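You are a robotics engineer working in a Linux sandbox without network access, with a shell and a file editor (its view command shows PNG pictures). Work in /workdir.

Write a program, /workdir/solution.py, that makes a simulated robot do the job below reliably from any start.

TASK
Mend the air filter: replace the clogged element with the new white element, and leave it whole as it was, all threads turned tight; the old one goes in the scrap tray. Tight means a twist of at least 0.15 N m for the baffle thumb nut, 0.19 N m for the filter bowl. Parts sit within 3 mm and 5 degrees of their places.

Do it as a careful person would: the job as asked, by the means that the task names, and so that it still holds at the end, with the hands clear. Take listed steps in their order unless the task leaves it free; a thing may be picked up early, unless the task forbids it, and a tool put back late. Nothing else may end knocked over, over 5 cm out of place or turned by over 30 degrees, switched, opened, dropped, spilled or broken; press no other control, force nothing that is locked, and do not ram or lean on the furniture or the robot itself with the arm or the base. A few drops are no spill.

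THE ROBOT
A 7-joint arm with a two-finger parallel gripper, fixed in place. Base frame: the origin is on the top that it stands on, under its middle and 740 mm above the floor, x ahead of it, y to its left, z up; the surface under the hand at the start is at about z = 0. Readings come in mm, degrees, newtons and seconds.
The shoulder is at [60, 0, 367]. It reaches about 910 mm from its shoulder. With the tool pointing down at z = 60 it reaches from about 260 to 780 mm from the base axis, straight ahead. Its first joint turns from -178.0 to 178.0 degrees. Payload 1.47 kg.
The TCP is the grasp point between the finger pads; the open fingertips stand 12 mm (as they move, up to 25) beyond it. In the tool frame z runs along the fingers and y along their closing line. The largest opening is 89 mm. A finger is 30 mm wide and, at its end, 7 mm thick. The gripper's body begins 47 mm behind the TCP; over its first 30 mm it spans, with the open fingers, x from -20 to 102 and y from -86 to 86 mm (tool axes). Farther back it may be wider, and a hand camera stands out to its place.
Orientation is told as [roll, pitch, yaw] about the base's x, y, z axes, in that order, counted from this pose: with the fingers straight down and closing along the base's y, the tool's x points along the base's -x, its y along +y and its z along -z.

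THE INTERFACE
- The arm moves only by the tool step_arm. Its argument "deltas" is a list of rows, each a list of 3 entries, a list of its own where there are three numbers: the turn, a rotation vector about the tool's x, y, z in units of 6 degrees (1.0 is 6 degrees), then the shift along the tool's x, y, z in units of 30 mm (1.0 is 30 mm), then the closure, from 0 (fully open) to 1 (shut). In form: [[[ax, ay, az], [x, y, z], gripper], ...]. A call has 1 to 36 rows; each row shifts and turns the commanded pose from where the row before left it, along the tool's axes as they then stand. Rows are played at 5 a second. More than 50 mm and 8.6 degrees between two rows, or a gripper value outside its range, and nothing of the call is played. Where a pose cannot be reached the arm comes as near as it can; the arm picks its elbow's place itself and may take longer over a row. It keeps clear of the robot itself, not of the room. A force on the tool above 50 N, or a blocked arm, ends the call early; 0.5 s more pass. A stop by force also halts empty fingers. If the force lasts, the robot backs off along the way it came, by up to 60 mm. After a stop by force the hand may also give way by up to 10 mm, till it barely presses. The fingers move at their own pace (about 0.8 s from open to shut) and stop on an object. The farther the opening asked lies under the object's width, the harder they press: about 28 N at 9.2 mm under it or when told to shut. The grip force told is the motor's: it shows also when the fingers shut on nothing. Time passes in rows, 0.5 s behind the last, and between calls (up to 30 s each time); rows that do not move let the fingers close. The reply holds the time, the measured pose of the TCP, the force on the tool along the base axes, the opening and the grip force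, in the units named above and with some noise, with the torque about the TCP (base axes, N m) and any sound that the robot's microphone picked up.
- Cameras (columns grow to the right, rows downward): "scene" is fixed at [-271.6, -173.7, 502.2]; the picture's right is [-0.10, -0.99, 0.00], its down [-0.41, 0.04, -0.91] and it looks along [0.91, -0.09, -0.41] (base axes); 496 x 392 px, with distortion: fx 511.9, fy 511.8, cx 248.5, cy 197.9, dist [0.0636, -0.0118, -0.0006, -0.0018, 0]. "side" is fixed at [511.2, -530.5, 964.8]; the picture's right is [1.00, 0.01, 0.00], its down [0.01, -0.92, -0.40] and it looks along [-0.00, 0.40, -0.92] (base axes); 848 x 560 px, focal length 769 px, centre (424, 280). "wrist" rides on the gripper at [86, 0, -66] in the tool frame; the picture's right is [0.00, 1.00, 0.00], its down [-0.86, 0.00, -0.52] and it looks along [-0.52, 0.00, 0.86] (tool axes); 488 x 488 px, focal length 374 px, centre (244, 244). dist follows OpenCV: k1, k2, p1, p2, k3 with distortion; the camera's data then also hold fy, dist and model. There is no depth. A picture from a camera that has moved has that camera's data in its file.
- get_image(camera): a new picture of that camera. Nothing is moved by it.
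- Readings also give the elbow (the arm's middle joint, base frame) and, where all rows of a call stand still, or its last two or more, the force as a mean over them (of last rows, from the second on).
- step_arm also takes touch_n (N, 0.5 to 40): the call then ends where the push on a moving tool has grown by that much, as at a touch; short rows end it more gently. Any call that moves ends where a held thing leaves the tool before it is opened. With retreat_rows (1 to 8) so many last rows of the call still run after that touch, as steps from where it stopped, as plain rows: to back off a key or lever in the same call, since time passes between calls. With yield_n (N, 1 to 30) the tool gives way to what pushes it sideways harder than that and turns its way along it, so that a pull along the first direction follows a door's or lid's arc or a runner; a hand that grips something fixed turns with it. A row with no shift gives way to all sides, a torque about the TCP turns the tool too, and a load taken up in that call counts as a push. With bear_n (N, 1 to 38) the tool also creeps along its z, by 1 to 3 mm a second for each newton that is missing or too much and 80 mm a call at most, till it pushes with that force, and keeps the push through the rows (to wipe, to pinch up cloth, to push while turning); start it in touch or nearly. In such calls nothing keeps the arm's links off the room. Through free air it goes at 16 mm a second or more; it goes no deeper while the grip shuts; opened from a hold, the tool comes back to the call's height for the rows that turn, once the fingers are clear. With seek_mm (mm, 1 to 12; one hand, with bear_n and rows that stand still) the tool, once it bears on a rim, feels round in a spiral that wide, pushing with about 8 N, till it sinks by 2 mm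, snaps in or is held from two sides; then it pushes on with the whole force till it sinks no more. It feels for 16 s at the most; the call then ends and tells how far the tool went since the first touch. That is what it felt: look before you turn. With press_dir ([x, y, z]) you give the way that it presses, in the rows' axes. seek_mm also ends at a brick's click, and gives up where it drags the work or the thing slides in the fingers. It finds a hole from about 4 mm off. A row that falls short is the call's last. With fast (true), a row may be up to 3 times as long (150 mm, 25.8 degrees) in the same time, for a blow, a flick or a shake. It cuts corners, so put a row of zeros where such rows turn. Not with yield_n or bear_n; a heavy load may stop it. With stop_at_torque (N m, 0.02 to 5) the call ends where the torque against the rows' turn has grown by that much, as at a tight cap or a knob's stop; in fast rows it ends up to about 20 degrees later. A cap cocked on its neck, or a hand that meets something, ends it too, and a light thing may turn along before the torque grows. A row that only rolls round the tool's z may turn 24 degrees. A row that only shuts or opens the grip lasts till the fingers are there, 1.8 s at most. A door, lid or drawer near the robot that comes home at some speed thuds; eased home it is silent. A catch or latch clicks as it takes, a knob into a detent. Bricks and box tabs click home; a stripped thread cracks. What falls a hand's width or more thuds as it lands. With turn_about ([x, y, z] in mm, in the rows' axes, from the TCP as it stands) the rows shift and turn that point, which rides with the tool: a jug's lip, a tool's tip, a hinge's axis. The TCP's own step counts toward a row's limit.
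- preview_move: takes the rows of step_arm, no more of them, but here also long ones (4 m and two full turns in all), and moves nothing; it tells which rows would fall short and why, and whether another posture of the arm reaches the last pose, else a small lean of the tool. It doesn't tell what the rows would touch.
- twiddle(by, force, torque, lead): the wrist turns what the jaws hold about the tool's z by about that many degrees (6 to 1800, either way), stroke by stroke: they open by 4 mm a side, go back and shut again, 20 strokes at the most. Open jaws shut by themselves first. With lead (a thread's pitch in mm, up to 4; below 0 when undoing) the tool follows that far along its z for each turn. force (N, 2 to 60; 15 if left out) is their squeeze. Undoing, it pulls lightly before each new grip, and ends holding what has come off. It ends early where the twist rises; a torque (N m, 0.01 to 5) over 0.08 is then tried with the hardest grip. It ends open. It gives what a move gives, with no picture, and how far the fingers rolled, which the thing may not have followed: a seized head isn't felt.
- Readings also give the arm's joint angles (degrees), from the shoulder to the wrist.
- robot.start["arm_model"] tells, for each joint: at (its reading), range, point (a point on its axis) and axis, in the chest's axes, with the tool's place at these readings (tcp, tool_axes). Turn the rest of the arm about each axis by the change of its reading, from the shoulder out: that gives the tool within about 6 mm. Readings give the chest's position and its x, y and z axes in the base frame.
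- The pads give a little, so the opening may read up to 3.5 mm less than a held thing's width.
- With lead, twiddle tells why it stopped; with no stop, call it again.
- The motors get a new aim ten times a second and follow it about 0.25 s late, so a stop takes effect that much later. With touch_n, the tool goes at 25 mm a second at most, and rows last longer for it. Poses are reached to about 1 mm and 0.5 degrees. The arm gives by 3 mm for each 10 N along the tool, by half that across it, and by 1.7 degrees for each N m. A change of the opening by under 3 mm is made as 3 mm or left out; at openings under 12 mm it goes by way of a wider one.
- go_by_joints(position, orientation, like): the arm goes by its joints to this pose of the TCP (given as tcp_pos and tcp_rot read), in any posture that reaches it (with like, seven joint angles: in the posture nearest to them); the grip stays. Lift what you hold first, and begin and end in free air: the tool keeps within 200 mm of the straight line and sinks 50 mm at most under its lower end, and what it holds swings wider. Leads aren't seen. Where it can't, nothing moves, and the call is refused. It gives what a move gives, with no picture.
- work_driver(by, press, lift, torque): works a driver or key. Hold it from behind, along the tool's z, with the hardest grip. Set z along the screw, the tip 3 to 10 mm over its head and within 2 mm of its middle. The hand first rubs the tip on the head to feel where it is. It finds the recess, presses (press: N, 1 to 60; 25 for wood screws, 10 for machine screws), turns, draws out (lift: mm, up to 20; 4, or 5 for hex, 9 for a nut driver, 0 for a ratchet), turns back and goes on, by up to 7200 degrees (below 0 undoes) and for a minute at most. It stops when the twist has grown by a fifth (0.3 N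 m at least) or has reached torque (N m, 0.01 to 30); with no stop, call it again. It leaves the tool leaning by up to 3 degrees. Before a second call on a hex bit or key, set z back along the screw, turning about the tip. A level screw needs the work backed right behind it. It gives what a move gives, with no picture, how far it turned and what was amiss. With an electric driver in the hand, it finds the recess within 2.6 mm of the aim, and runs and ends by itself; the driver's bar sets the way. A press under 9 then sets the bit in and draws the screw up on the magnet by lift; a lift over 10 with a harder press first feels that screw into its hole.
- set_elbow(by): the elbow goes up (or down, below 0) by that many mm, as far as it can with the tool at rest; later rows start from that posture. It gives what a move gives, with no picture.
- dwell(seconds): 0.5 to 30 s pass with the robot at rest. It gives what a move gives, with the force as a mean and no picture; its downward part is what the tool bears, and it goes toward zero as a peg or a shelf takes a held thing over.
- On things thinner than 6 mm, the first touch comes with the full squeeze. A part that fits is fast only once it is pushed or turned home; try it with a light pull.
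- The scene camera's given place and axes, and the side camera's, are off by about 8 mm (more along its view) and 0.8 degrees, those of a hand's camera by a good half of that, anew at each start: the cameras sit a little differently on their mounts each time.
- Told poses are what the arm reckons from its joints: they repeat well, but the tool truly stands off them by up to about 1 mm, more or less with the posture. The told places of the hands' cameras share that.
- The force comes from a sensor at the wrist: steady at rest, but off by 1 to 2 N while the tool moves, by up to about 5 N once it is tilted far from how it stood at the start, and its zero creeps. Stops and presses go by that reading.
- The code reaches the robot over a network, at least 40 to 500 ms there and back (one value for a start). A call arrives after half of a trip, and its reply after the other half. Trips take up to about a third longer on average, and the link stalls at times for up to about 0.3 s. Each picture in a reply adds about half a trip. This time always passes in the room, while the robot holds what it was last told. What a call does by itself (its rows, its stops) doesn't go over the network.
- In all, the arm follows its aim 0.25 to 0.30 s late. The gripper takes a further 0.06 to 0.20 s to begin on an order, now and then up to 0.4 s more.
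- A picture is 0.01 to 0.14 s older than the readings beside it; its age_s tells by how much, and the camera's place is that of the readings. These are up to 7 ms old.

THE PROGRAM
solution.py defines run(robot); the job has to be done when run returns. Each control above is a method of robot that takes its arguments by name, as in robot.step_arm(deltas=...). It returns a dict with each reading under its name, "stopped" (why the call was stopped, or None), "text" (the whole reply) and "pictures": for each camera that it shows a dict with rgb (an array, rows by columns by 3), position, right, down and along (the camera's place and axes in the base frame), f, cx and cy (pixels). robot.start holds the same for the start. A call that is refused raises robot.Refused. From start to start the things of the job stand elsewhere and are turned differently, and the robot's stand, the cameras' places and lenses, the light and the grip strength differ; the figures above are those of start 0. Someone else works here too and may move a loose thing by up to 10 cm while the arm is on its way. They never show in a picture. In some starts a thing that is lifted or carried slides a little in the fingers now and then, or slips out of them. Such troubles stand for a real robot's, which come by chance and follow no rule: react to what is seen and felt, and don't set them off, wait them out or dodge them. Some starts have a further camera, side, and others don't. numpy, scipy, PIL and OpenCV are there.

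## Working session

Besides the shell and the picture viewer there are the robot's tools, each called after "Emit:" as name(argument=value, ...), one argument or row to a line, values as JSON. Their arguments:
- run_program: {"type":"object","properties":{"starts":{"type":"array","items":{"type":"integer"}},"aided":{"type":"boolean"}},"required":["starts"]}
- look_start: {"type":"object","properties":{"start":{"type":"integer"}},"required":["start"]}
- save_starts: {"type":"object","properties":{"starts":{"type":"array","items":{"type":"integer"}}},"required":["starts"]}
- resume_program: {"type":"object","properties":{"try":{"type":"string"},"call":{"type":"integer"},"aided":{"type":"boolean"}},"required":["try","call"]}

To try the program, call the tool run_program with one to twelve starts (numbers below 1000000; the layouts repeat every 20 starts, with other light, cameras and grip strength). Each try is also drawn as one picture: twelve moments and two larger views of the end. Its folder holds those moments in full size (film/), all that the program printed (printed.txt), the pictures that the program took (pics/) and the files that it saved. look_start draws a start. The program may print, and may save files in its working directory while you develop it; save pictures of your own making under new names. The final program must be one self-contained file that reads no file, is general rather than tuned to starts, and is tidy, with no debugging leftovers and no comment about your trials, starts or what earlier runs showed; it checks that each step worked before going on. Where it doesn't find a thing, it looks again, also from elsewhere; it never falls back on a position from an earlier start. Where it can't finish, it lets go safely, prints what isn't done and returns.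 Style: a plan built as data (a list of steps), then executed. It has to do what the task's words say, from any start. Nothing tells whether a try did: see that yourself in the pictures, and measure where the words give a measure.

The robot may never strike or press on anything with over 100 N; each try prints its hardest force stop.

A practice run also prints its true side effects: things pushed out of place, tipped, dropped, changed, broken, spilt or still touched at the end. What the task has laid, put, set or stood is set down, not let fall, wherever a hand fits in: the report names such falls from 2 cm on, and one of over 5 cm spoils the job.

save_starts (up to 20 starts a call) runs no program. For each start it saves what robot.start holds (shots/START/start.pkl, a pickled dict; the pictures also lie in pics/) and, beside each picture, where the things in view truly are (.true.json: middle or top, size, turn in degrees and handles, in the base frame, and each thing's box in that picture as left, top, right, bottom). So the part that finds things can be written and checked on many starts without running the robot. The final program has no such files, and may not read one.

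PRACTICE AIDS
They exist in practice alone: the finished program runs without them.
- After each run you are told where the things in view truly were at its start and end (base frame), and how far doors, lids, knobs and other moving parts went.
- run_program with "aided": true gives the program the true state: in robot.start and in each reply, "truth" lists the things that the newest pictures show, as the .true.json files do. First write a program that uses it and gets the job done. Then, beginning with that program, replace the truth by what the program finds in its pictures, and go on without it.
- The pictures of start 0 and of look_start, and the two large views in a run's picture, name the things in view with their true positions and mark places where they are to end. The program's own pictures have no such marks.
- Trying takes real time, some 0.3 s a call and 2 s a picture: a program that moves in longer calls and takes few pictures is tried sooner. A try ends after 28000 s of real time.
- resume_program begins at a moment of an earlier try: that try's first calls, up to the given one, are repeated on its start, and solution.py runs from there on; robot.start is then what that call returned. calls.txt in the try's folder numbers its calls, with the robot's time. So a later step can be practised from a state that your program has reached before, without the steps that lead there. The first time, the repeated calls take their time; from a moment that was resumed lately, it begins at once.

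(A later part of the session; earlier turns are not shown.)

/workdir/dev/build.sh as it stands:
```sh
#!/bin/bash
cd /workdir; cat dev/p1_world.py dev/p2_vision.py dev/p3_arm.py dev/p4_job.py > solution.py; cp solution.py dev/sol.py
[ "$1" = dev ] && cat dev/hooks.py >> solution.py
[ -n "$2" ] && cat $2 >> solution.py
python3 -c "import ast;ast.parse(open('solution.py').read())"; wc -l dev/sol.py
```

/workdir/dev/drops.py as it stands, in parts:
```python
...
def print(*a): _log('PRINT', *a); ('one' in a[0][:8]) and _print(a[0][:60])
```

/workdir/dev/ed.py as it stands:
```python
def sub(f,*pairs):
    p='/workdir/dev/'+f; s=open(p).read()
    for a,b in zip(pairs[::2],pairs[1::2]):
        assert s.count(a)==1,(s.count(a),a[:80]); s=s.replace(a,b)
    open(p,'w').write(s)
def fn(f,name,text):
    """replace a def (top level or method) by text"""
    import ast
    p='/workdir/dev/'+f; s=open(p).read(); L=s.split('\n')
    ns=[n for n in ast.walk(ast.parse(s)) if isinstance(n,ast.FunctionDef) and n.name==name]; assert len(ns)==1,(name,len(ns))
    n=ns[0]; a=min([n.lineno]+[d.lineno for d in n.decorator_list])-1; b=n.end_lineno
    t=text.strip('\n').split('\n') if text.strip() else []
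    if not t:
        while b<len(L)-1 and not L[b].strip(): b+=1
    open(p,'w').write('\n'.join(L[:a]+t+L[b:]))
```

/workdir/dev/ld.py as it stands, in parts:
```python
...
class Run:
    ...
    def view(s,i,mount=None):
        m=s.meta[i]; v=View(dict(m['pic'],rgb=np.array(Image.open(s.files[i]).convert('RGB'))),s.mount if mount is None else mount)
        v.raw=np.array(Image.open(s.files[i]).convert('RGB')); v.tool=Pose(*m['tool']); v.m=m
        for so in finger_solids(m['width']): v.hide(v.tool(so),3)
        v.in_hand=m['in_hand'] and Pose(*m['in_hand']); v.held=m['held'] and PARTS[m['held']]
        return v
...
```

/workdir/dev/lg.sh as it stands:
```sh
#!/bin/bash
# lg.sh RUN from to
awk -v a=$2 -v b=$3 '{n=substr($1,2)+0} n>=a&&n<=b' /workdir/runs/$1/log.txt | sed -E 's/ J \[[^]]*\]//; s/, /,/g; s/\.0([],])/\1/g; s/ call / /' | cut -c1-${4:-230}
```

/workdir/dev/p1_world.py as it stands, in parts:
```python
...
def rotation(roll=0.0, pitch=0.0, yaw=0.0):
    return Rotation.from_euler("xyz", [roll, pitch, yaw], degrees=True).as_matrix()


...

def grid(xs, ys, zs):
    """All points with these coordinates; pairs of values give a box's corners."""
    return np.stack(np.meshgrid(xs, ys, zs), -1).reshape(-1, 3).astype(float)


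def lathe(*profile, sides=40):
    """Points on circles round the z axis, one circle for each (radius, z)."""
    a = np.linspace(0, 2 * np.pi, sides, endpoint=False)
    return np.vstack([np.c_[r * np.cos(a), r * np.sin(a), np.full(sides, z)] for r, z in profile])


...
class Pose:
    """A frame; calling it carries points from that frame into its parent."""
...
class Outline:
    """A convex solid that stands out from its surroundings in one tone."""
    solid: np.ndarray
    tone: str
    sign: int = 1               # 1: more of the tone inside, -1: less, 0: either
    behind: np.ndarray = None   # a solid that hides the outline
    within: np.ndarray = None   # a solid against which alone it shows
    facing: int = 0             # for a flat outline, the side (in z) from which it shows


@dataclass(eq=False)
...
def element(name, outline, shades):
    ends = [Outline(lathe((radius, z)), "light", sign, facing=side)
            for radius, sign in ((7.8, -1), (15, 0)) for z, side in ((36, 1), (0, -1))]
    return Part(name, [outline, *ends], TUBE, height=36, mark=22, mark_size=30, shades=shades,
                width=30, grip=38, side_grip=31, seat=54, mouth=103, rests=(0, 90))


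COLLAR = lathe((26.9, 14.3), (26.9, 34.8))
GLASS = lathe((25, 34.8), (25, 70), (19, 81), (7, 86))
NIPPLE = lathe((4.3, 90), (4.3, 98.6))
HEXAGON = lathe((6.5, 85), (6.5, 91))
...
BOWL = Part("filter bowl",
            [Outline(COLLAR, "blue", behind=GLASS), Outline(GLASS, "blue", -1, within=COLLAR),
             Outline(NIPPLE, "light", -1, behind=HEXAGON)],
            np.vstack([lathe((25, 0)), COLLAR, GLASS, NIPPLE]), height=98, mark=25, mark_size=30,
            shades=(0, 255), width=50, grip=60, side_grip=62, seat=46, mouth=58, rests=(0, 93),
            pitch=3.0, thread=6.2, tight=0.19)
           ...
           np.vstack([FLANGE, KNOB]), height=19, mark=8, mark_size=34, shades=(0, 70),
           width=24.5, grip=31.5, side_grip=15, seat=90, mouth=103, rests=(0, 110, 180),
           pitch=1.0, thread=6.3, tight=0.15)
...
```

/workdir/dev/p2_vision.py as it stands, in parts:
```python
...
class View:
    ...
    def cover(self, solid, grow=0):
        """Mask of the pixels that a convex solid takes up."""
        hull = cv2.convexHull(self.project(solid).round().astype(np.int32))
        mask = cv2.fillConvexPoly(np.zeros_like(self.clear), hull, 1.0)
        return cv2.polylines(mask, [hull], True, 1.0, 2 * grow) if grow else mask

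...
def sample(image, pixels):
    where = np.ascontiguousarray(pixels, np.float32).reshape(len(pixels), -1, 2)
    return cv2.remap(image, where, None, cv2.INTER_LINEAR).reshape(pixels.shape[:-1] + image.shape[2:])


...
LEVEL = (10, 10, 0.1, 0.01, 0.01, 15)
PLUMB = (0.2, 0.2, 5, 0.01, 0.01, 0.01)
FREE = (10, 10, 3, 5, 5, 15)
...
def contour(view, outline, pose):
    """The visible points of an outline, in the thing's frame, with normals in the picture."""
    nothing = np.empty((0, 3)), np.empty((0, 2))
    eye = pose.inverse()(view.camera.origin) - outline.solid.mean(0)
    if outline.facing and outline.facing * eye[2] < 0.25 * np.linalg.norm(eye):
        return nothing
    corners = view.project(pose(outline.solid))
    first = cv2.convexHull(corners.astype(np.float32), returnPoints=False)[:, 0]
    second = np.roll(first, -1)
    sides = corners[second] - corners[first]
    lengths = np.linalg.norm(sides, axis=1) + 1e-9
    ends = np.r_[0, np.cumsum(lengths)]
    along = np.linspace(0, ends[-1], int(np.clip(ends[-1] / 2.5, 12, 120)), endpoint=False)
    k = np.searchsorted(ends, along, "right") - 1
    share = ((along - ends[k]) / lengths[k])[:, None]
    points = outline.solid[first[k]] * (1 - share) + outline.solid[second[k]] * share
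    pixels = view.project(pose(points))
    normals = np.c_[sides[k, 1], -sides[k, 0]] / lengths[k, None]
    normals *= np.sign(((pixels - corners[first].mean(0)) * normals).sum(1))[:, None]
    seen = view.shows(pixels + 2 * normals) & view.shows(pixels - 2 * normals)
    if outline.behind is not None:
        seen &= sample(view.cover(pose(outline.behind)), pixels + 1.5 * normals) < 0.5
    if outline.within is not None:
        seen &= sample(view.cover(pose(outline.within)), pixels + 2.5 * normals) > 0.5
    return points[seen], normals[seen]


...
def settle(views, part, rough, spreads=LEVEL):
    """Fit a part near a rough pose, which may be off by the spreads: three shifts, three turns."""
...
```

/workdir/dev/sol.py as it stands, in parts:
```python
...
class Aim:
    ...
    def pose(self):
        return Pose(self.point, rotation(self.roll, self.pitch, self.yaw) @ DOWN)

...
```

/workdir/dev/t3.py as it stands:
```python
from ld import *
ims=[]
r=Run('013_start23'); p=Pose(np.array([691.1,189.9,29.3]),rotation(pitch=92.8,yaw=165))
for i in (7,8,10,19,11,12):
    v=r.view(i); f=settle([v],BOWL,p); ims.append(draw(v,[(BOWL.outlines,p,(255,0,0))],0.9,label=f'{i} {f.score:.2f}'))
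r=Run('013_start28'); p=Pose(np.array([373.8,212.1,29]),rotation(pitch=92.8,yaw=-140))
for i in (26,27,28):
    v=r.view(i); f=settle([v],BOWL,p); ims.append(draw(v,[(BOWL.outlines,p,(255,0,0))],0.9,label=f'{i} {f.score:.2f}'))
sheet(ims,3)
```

View /workdir/pics/m.png

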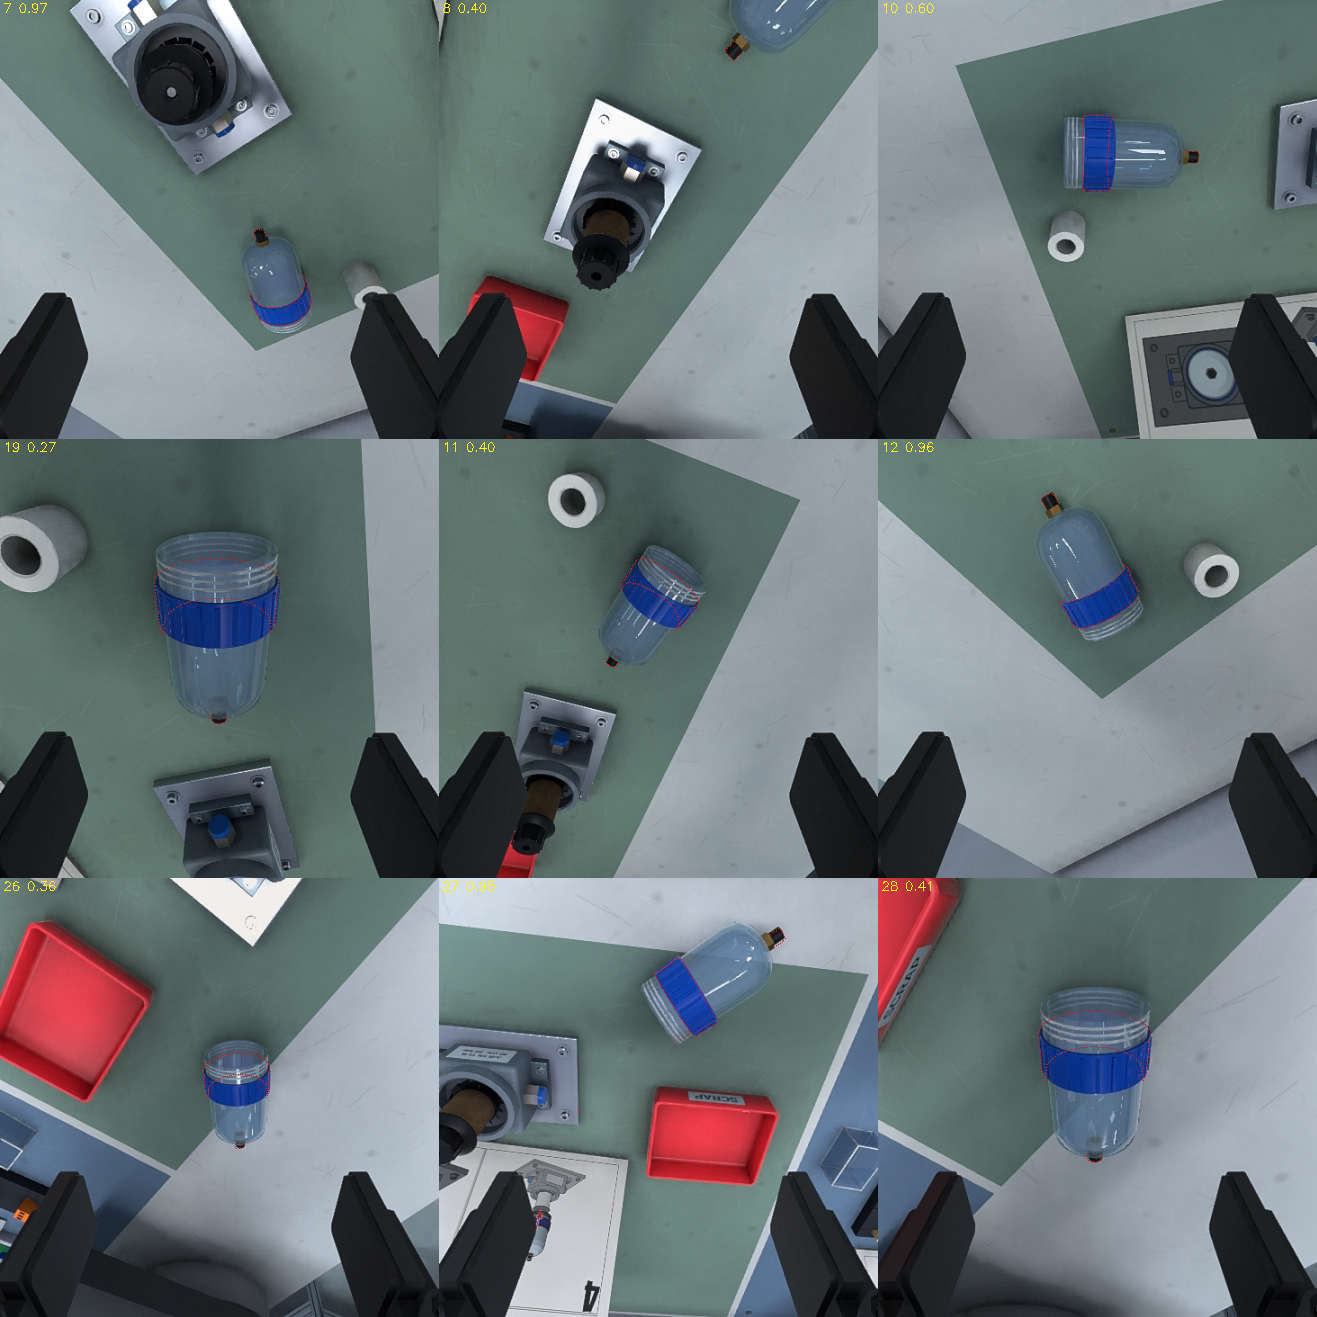

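```bash
cd /workdir; f(){ grep -E "DROP|PRINT" runs/013_start$1/log.txt | grep -v " call " | sed -E 's/, /,/g; s/\.0([],)])/\1/g' | cut -c1-150 | head -${2:-8}; }; echo 24; f 24; echo 26; f 26 12; echo 25; f 25;  dev/lg.sh 013_start29 59 66 200
```

```text
24
[45 89s] DROP filter bowl park>first_free>travel from [-55,-97,206] to ([-124,-58,27],(-9,93))
[45 89s] PRINT Trouble: DROP filter bowl.
[83 154s] PRINT Trouble: the arm does not reach there.
[106 193s] PRINT Trouble: the arm does not reach there.
[127 231s] PRINT Trouble: the arm does not reach there.
[149 269s] PRINT Trouble: the arm does not reach there.
[155 283s] PRINT Not done: set the filter bowl aside; unscrew the thumb nut; set the thumb nut aside; put the clogged element in the scrap tray; put t
26
[108 186s] DROP baffle thumb nut park>first_free>travel from [-95,-42,153] to ([-25,-63,15],(-12,111))
[108 186s] PRINT Trouble: DROP baffle thumb nut.
[131 220s] PRINT Trouble: stopped in row 1: the force on the tool passed its limit at 50 N (the readings are from after the stop); the commanded pose 
[139 232s] PRINT Trouble: stopped in row 1: the force on the tool passed its limit at 50 N (the readings are from after the stop); the commanded pose 
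[148 245s] PRINT Trouble: the arm does not reach there.
[156 256s] PRINT Trouble: the arm does not reach there.
[160 266s] PRINT Not done: set the thumb nut aside; put the clogged element in the scrap tray; put the white element on the stud; put the thumb nut on
25
[42 75s] DROP filter bowl park>first_free>travel from [-198,14,206] to ([-202,-360,27],(-5,93))
[42 75s] PRINT Trouble: DROP filter bowl.
[89 137s] PRINT Trouble: the filter bowl is nowhere to be seen.
[153 225s] PRINT Trouble: the filter bowl is nowhere to be seen.
[199 284s] PRINT Trouble: the filter bowl is nowhere to be seen.
[262 370s] PRINT Trouble: the filter bowl is nowhere to be seen.
[265 375s] PRINT Not done: set the filter bowl aside; unscrew the thumb nut; set the thumb nut aside; put the clogged element in the scrap tray; put t
[59 121s] take>take_off>grip_on_filter>straddle>open_to [458.7,-119.1,182.2] [0.1,0,163.4] F [0,0.1,0] Tz 0.0 w 70.8 0.0 
[60 125s] take>take_off>grip_on_filter>straddle>travel [459.1,-119.1,185.6] [0.1,0,43.6] F [0,-0.1,0.3] Tz 0.01 w 70.8 0.0 
[61 129s] take>take_off>grip_on_filter>straddle>feel [459,-119.6,111.9] [0.1,0,43.6] F [-0.1,0,0] Tz 0.0 w 70.8 0.1 
[62 132s] take>take_off>grip_on_filter>grip>open_to [459.5,-120.2,112.5] [-0.1,0,43.6] F [1.6,-2.3,0.1] Tz 0.03 w 50.0 27.7 
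[63 135s] take>take_off [459.5,-120.8,113.4] [0.1,-0.6,-94.5] F [0.4,-0.6,0] Tz -0.14 w 50.0 26.0 stops so far: 1,the hardest at 50 N stopped in row 11: the force on the tool passed its limit at 50 N 
[63 135s] PRINT Trouble: stopped in row 11: the force on the tool passed its limit at 50 N (the readings are from after the stop); the commanded pose is now the measured one.
[64 136s] regroup [459.5,-120.8,113.4] [0.1,-0.6,-94.5] F [0.8,0.5,0.2] Tz -0.1 w 50.0 25.3 stops so far: 1,the hardest at 50 N ([460,-120,101],52,0)
[65 138s] regroup>release>open_to [459.3,-120.9,113.3] [0.4,-0.4,-94.5] F [-0.2,0.1,-0.2] Tz 0.01 w 69.9 0.1 stops so far: 1,the hardest at 50 N 
[66 142s] regroup>feel [459,-121.7,200.6] [0.5,-0.4,-94.5] F [-0.3,0.1,0.2] Tz 0.0 w 69.9 0.0 stops so far: 1,the hardest at 50 N 
```

```bash
cd /workdir; awk '{n=substr($1,2)+0} n>=62&&n<=84' runs/013_start24/log.txt | grep -v settle | sed -E 's/, /,/g; s/\.0([],])/\1/g; s/ call / /; s/park>take>//; s/ F \[[^]]*\] Tz [-0-9.]*//' | cut -c1-170; echo; awk '{n=substr($1,2)+0} n>=120&&n<=148' runs/013_start26/log.txt | grep -v -E "settle|regroup" | sed -E 's/, /,/g; s/\.0([],])/\1/g; s/ call / /; s/park>take>//; s/ Tz [-0-9.]*//' | cut -c1-190
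```

```text
[62 115s] PIC 11 find>search>look_around>look
[63 117s] find>search>look_around>travel [678.9,-179.2,200.3] [-0.2,0.1,-76.1] w 88.4 0.0 J [-34,44,25,78,-20,62,-110] 
[64 118s] find>search>look_around>travel [677.6,-179.1,200.5] [-0.2,0.1,-76.2] w 88.4 0.0 J [-34,44,25,78,-19,62,-109] 
[65 118s] PIC 12 find>search>look_around>look
[65 118s] SEE spot filter bowl ([665.9,-158.8,27.3],91.8,-59,[691.4,-200.6,25.8]) true ([693,-202,27],-9,93)
[66 128s] find>travel [692.3,-203.6,110.4] [-0.2,0,121.3] w 88.4 0.1 J [-15,54,-4,73,4,53,39] 
[67 129s] find>travel [694.2,-204.8,110.1] [-0.2,0,121.3] w 88.4 0.1 J [-15,54,-4,72,4,54,38] 
[68 129s] PIC 13 find>look
[68 129s] SEE spot filter bowl ([666,-158.8,28.5],91.8,-59,[691.5,-200.7,27]) true ([693,-202,27],-9,93)
[69 130s] pick_up>straddle>open_to [694,-204.7,110] [-0.2,0,121.4] w 73.6 0.1 J [-15,54,-4,72,4,54,39] 
[70 132s] pick_up>straddle>travel [693.4,-204.4,89.5] [-0.2,0,121.3] w 73.6 0.1 J [-15,56,-4,72,4,52,38] 
[71 135s] pick_up>straddle>feel [693.5,-204.2,28.8] [-0.2,0,121.4] w 73.6 0.0 J [-15,63,-4,70,5,47,38] 
[72 135s] PIC 14 pick_up>look
[73 137s] pick_up>grip>open_to [693.5,-204.2,29] [-0.2,0.1,121.3] w 48.8 27.2 J [-15,63,-4,70,5,47,38] 
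[74 139s] pick_up>lift>feel [694.1,-204.1,40.8] [-0.2,0.1,121.4] w 48.8 27.8 J [-15,62,-4,70,5,48,38] ([693,-202,38],2,93)
[75 143s] stand_up>first_free>travel [681.3,-144.1,180] [0,0,137] w 48.8 27.3 J [-12,42,-2,82,2,56,29] ([680,-142,177],142,93)
[76 143s] PIC 15 stand_up>first_free>look
[77 146s] stand_up>set_down>travel [702.1,-163.3,67.7] [0,0.1,137] w 48.8 28.2 J [-14,58,-0,73,0,49,28] ([700,-161,65],29,93)
[78 147s] stand_up>set_down>travel [700.9,-163.1,67.4] [0,0.1,137] w 48.8 28.3 J [-14,58,-0,73,0,49,28] ([699,-161,64],29,93)
[79 147s] PIC 16 stand_up>set_down>measure_held>look
[79 147s] SEE held filter bowl True [-53.3,0.7,2] [0.999,-0.003,0.033] ([661.5,-127.3,65.3],91.8,-43,[697.4,-160.6,63.7]) true ([699,-161,64],29,93)
[80 148s] stand_up>set_down [702,-163.1,42.5] [0,0,137] w 48.8 27.9 J [-14,61,-0,72,0,47,28] ([700,-161,39],4,93)
[81 151s] stand_up>set_down>feel [702.7,-163.3,29.2] [0,0.1,137] w 48.8 27.5 J [-14,63,-0,71,0,46,28] stopped in row 10: the force on the tool changed by as much as was a
[82 153s] stand_up>set_down>release>open_to [701.6,-163,29] [0,0.1,137] w 68.8 0.0 J [-14,62,-0,71,0,46,28] 
[83 154s] stand_up [704.4,-166.3,29.6] [-0.1,-13.8,136.9] w 68.8 0.0 J [-17,87,3,24,3,82,26] out of reach,approached as far as the arm can: row 4 (row 4: the arm is stret
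[83 154s] PRINT Trouble: the arm does not reach there.
[84 156s] regroup [704.3,-166.3,29.7] [0,-13.9,136.9] w 68.8 0.1 J [-17,87,3,24,3,82,26] 

[120 205s] find>search>look_around>travel [536.2,177.7,198.9] [0,0,80.6] F [-0.1,0.7,-0.4] w 88.9 0.0 J [6,17,16,118,-6,45,124] 
[121 206s] find>search>look_around>travel [536,178.3,200.2] [-0.1,0,80.6] F [-0.1,1,-0.3] w 88.9 0.0 J [6,17,16,118,-6,45,124] 
[122 206s] PIC 14 find>search>look_around>look
[123 208s] find>search>look_around>travel [536,178.5,200.1] [-0.2,0.2,-159.4] F [-0.5,0.7,0.5] w 88.9 0.0 J [-11,20,34,118,-15,46,10] 
[124 208s] PIC 15 find>search>look_around>look
[125 210s] find>search>look_around>travel [535.5,178.7,200.4] [-0.2,0.3,-39.3] F [-0.4,0.7,-0.3] w 88.9 0.2 J [-30,27,54,116,-28,51,-100] 
[126 211s] find>search>look_around>travel [535.9,176.7,200.6] [0.2,0,-39.4] F [-0.4,1,-0.2] w 88.9 0.1 J [-30,27,54,117,-28,50,-100] 
[127 211s] PIC 16 find>search>look_around>look
[127 211s] SEE spot baffle thumb nut ([543.2,179,18.3],109.7,-169,[534.5,177.2,15]) true ([535,177,15],-12,111)
[128 217s] find>travel [538.1,177.8,109.4] [-0.2,0,-168.9] F [-0.6,0.5,0.5] w 88.9 0.0 J [-5,31,26,119,-22,35,24] 
[129 217s] PIC 17 find>look
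[129 217s] SEE spot baffle thumb nut ([542.8,178.8,18.3],109.7,-169,[534.1,177.1,15.1]) true ([535,177,15],-12,111)
[130 219s] pick_up>straddle>open_to [538.1,177.8,110.2] [-0.2,0,-168.9] F [0.1,0.6,-0.1] w 56.7 0.1 J [-5,31,26,119,-22,35,24] 
[131 220s] pick_up>straddle>travel [536.5,177.2,79.2] [-0.7,-0.3,-168.8] F [-1.3,0,3.3] w 57.0 0.3 J [-4,35,23,118,-24,32,26] stops so far: 1,the hardest at 50 N stopped in row 1: the force 
[131 220s] PRINT Trouble: stopped in row 1: the force on the tool passed its limit at 50 N (the readings are from after the stop); the commanded pose is now the measured one.
[136 230s] find>travel [538,177.3,109.8] [0,0.2,-168.9] F [-0.2,0.6,0.2] w 56.7 0.1 J [-4,30,24,119,-21,35,24] stops so far: 1,the hardest at 50 N 
[137 230s] PIC 18 find>look
[137 230s] SEE spot baffle thumb nut ([542.8,179.1,18.3],109.7,-169,[534,177.4,15.1]) true ([535,177,15],-12,111)
[138 231s] pick_up>straddle>open_to [537.6,177.4,109.6] [-0.1,0.2,-168.9] F [0.3,0.5,-0.4] w 56.7 0.0 J [-4,30,24,119,-21,35,24] stops so far: 1,the hardest at 50 N 
[139 232s] pick_up>straddle>travel [536.3,177.3,79.2] [-0.4,0,-168.8] F [-0.7,-0.3,2.6] w 57.0 0.2 J [-2,34,22,118,-23,31,25] stops so far: 2,the hardest at 50 N stopped in row 1: the force 
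[139 232s] PRINT Trouble: stopped in row 1: the force on the tool passed its limit at 50 N (the readings are from after the stop); the commanded pose is now the measured one.
[144 242s] find>travel [536.6,178.8,109.6] [0.2,-0.1,-168.8] F [0.4,1,-0.6] w 56.7 0.0 J [-2,30,23,119,-20,35,24] stops so far: 2,the hardest at 50 N 
[145 243s] find>travel [538,177.7,109.5] [0.2,0,-168.8] F [-0.1,0.2,0] w 56.7 0.1 J [-2,30,23,119,-20,35,24] stops so far: 2,the hardest at 50 N 
[146 243s] PIC 19 find>look
[146 243s] SEE spot baffle thumb nut ([542.8,179.2,18.3],109.7,-169,[534,177.5,15.1]) true ([535,177,15],-12,111)
[147 244s] pick_up>straddle>open_to [538,177.9,109.6] [0.2,0,-168.8] F [0,0.2,-0.1] w 56.7 0.2 J [-2,30,23,119,-20,35,24] stops so far: 2,the hardest at 50 N 
[148 245s] pick_up>straddle>travel [538.4,182.9,76.2] [-0.5,0.5,-168.2] F [-4.8,4.3,12.1] w 59.5 5.0 J [-1,35,21,118,-23,30,25] stops so far: 2,the hardest at 50 N 
[148 245s] PRINT Trouble: the arm does not reach there.
```

```bash
cd /workdir/dev; cat > e.py <<'E'
from ed import *
sub('p1_world.py',
'''    within: np.ndarray = None   # a solid against which alone it shows
    facing: int = 0             # for a flat outline, the side (in z) from which it shows
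''','''    facing: int = 0             # for a flat outline, the side (in z) from which it shows
    band: bool = False          # it runs round a body that hides its far half
''',
'''            [Outline(COLLAR, "blue", behind=GLASS), Outline(GLASS, "blue", -1, within=COLLAR),
             Outline(NIPPLE, "light", -1, behind=HEXAGON)],''',
'''            [Outline(COLLAR, "blue", band=True), Outline(NIPPLE, "light", -1, behind=HEXAGON),
             Outline(lathe((25, 34.8)), "blue", -1, facing=1, band=True),
             Outline(lathe((25, 14.3)), "blue", -1, facing=-1, band=True)],''',
'rests=(0, 93)','rests=(0, 70, 93)','rests=(0, 110, 180)','rests=(0, 30, 110, 180)','rests=(0, 90))','rests=(0, 30, 65, 90))',
'''def grid(xs''','''def wrapped(angle):
    return (angle + 180) % 360 - 180


def grid(xs''')
sub('p2_vision.py',
'''    if outline.within is not None:
        seen &= sample(view.cover(pose(outline.within)), pixels + 2.5 * normals) > 0.5
''','''    if outline.band:
        seen &= ((eye - 0.8 * points) * points)[:, :2].sum(1) > 0
''','PLUMB = (0.2, 0.2,','PLUMB = (0.15, 0.15,')
E
python3 e.py; ./build.sh dev; python3 t3.py; python3 cal.py '01[24]*'
```

```text
1289 dev/sol.py
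96 1 0.9947916666666666 [1.04 0.18 0.15 0.05 0.35 0.58]
014_start28 1 0.15 0.84 [-0.7, 1.7, 1.2, 0.5, 0.2, -0.3] [0.1, 1.3, 1.8, -0.4, -0.5, 0.1] 0.6
```

View /workdir/pics/m.png

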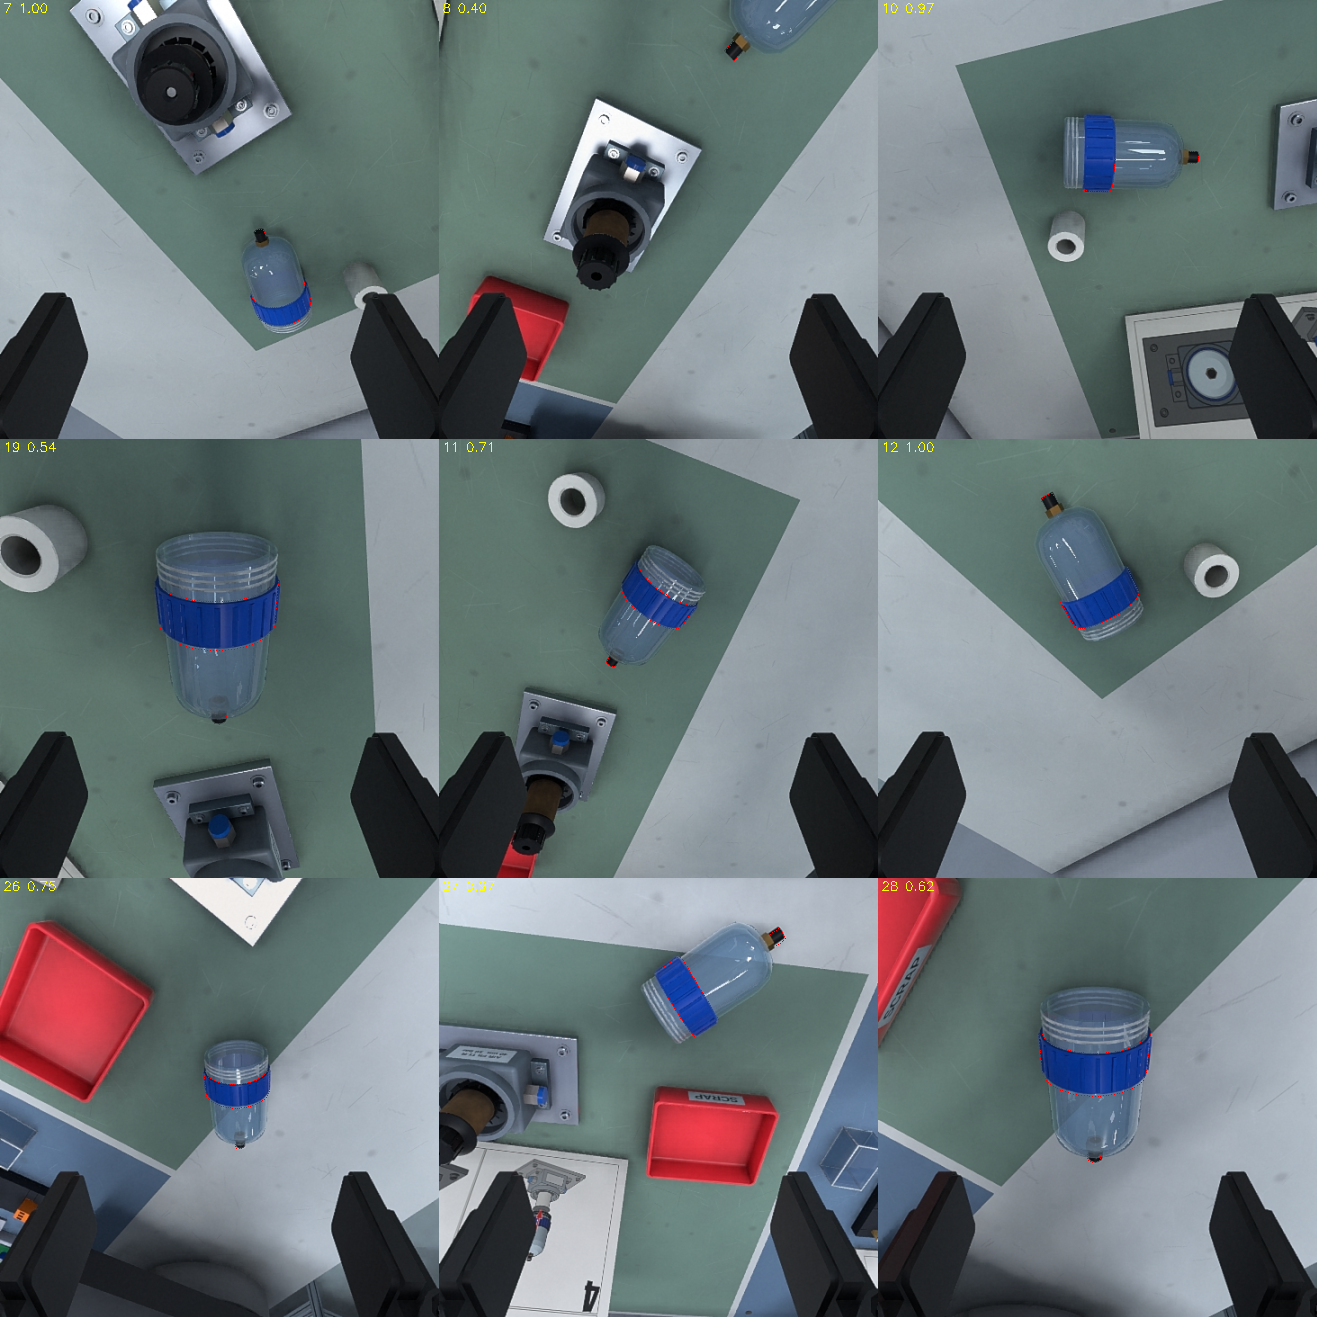

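```bash
cd /workdir/dev; cat > t4.py <<'E'
from ld import *
r=Run('013_start23'); p=Pose(np.array([691.1,189.9,29.3]),rotation(pitch=92.8,yaw=165))
r2=Run('013_start28'); p2=Pose(np.array([373.8,212.1,29]),rotation(pitch=92.8,yaw=-140))
V=[([r.view(19)],p),([r.view(11)],p),([r.view(i) for i in (10,11,12)],p),([r2.view(26)],p2),([r2.view(28)],p2)]
for rad,z in ((25,14.3),(25.5,14.3),(26,14.3),(26.5,14.3),(26.9,14.3),(26.9,15)):
    BOWL.outlines[3].solid=lathe((rad,z)); print(rad,z,[round(settle(v,BOWL,q).score,2) for v,q in V])
E
python3 t4.py
```

```text
25 14.3 [np.float64(0.54), np.float64(0.71), np.float64(0.92), np.float64(0.75), np.float64(0.62)]
25.5 14.3 [np.float64(0.6), np.float64(0.9), np.float64(0.97), np.float64(0.88), np.float64(0.63)]
26 14.3 [np.float64(0.61), np.float64(0.94), np.float64(0.96), np.float64(0.94), np.float64(0.62)]
26.5 14.3 [np.float64(0.62), np.float64(0.96), np.float64(0.96), np.float64(0.96), np.float64(0.74)]
26.9 14.3 [np.float64(0.65), np.float64(0.96), np.float64(0.97), np.float64(0.96), np.float64(0.84)]
26.9 15 [np.float64(0.86), np.float64(0.93), np.float64(0.93), np.float64(0.96), np.float64(0.88)]
```

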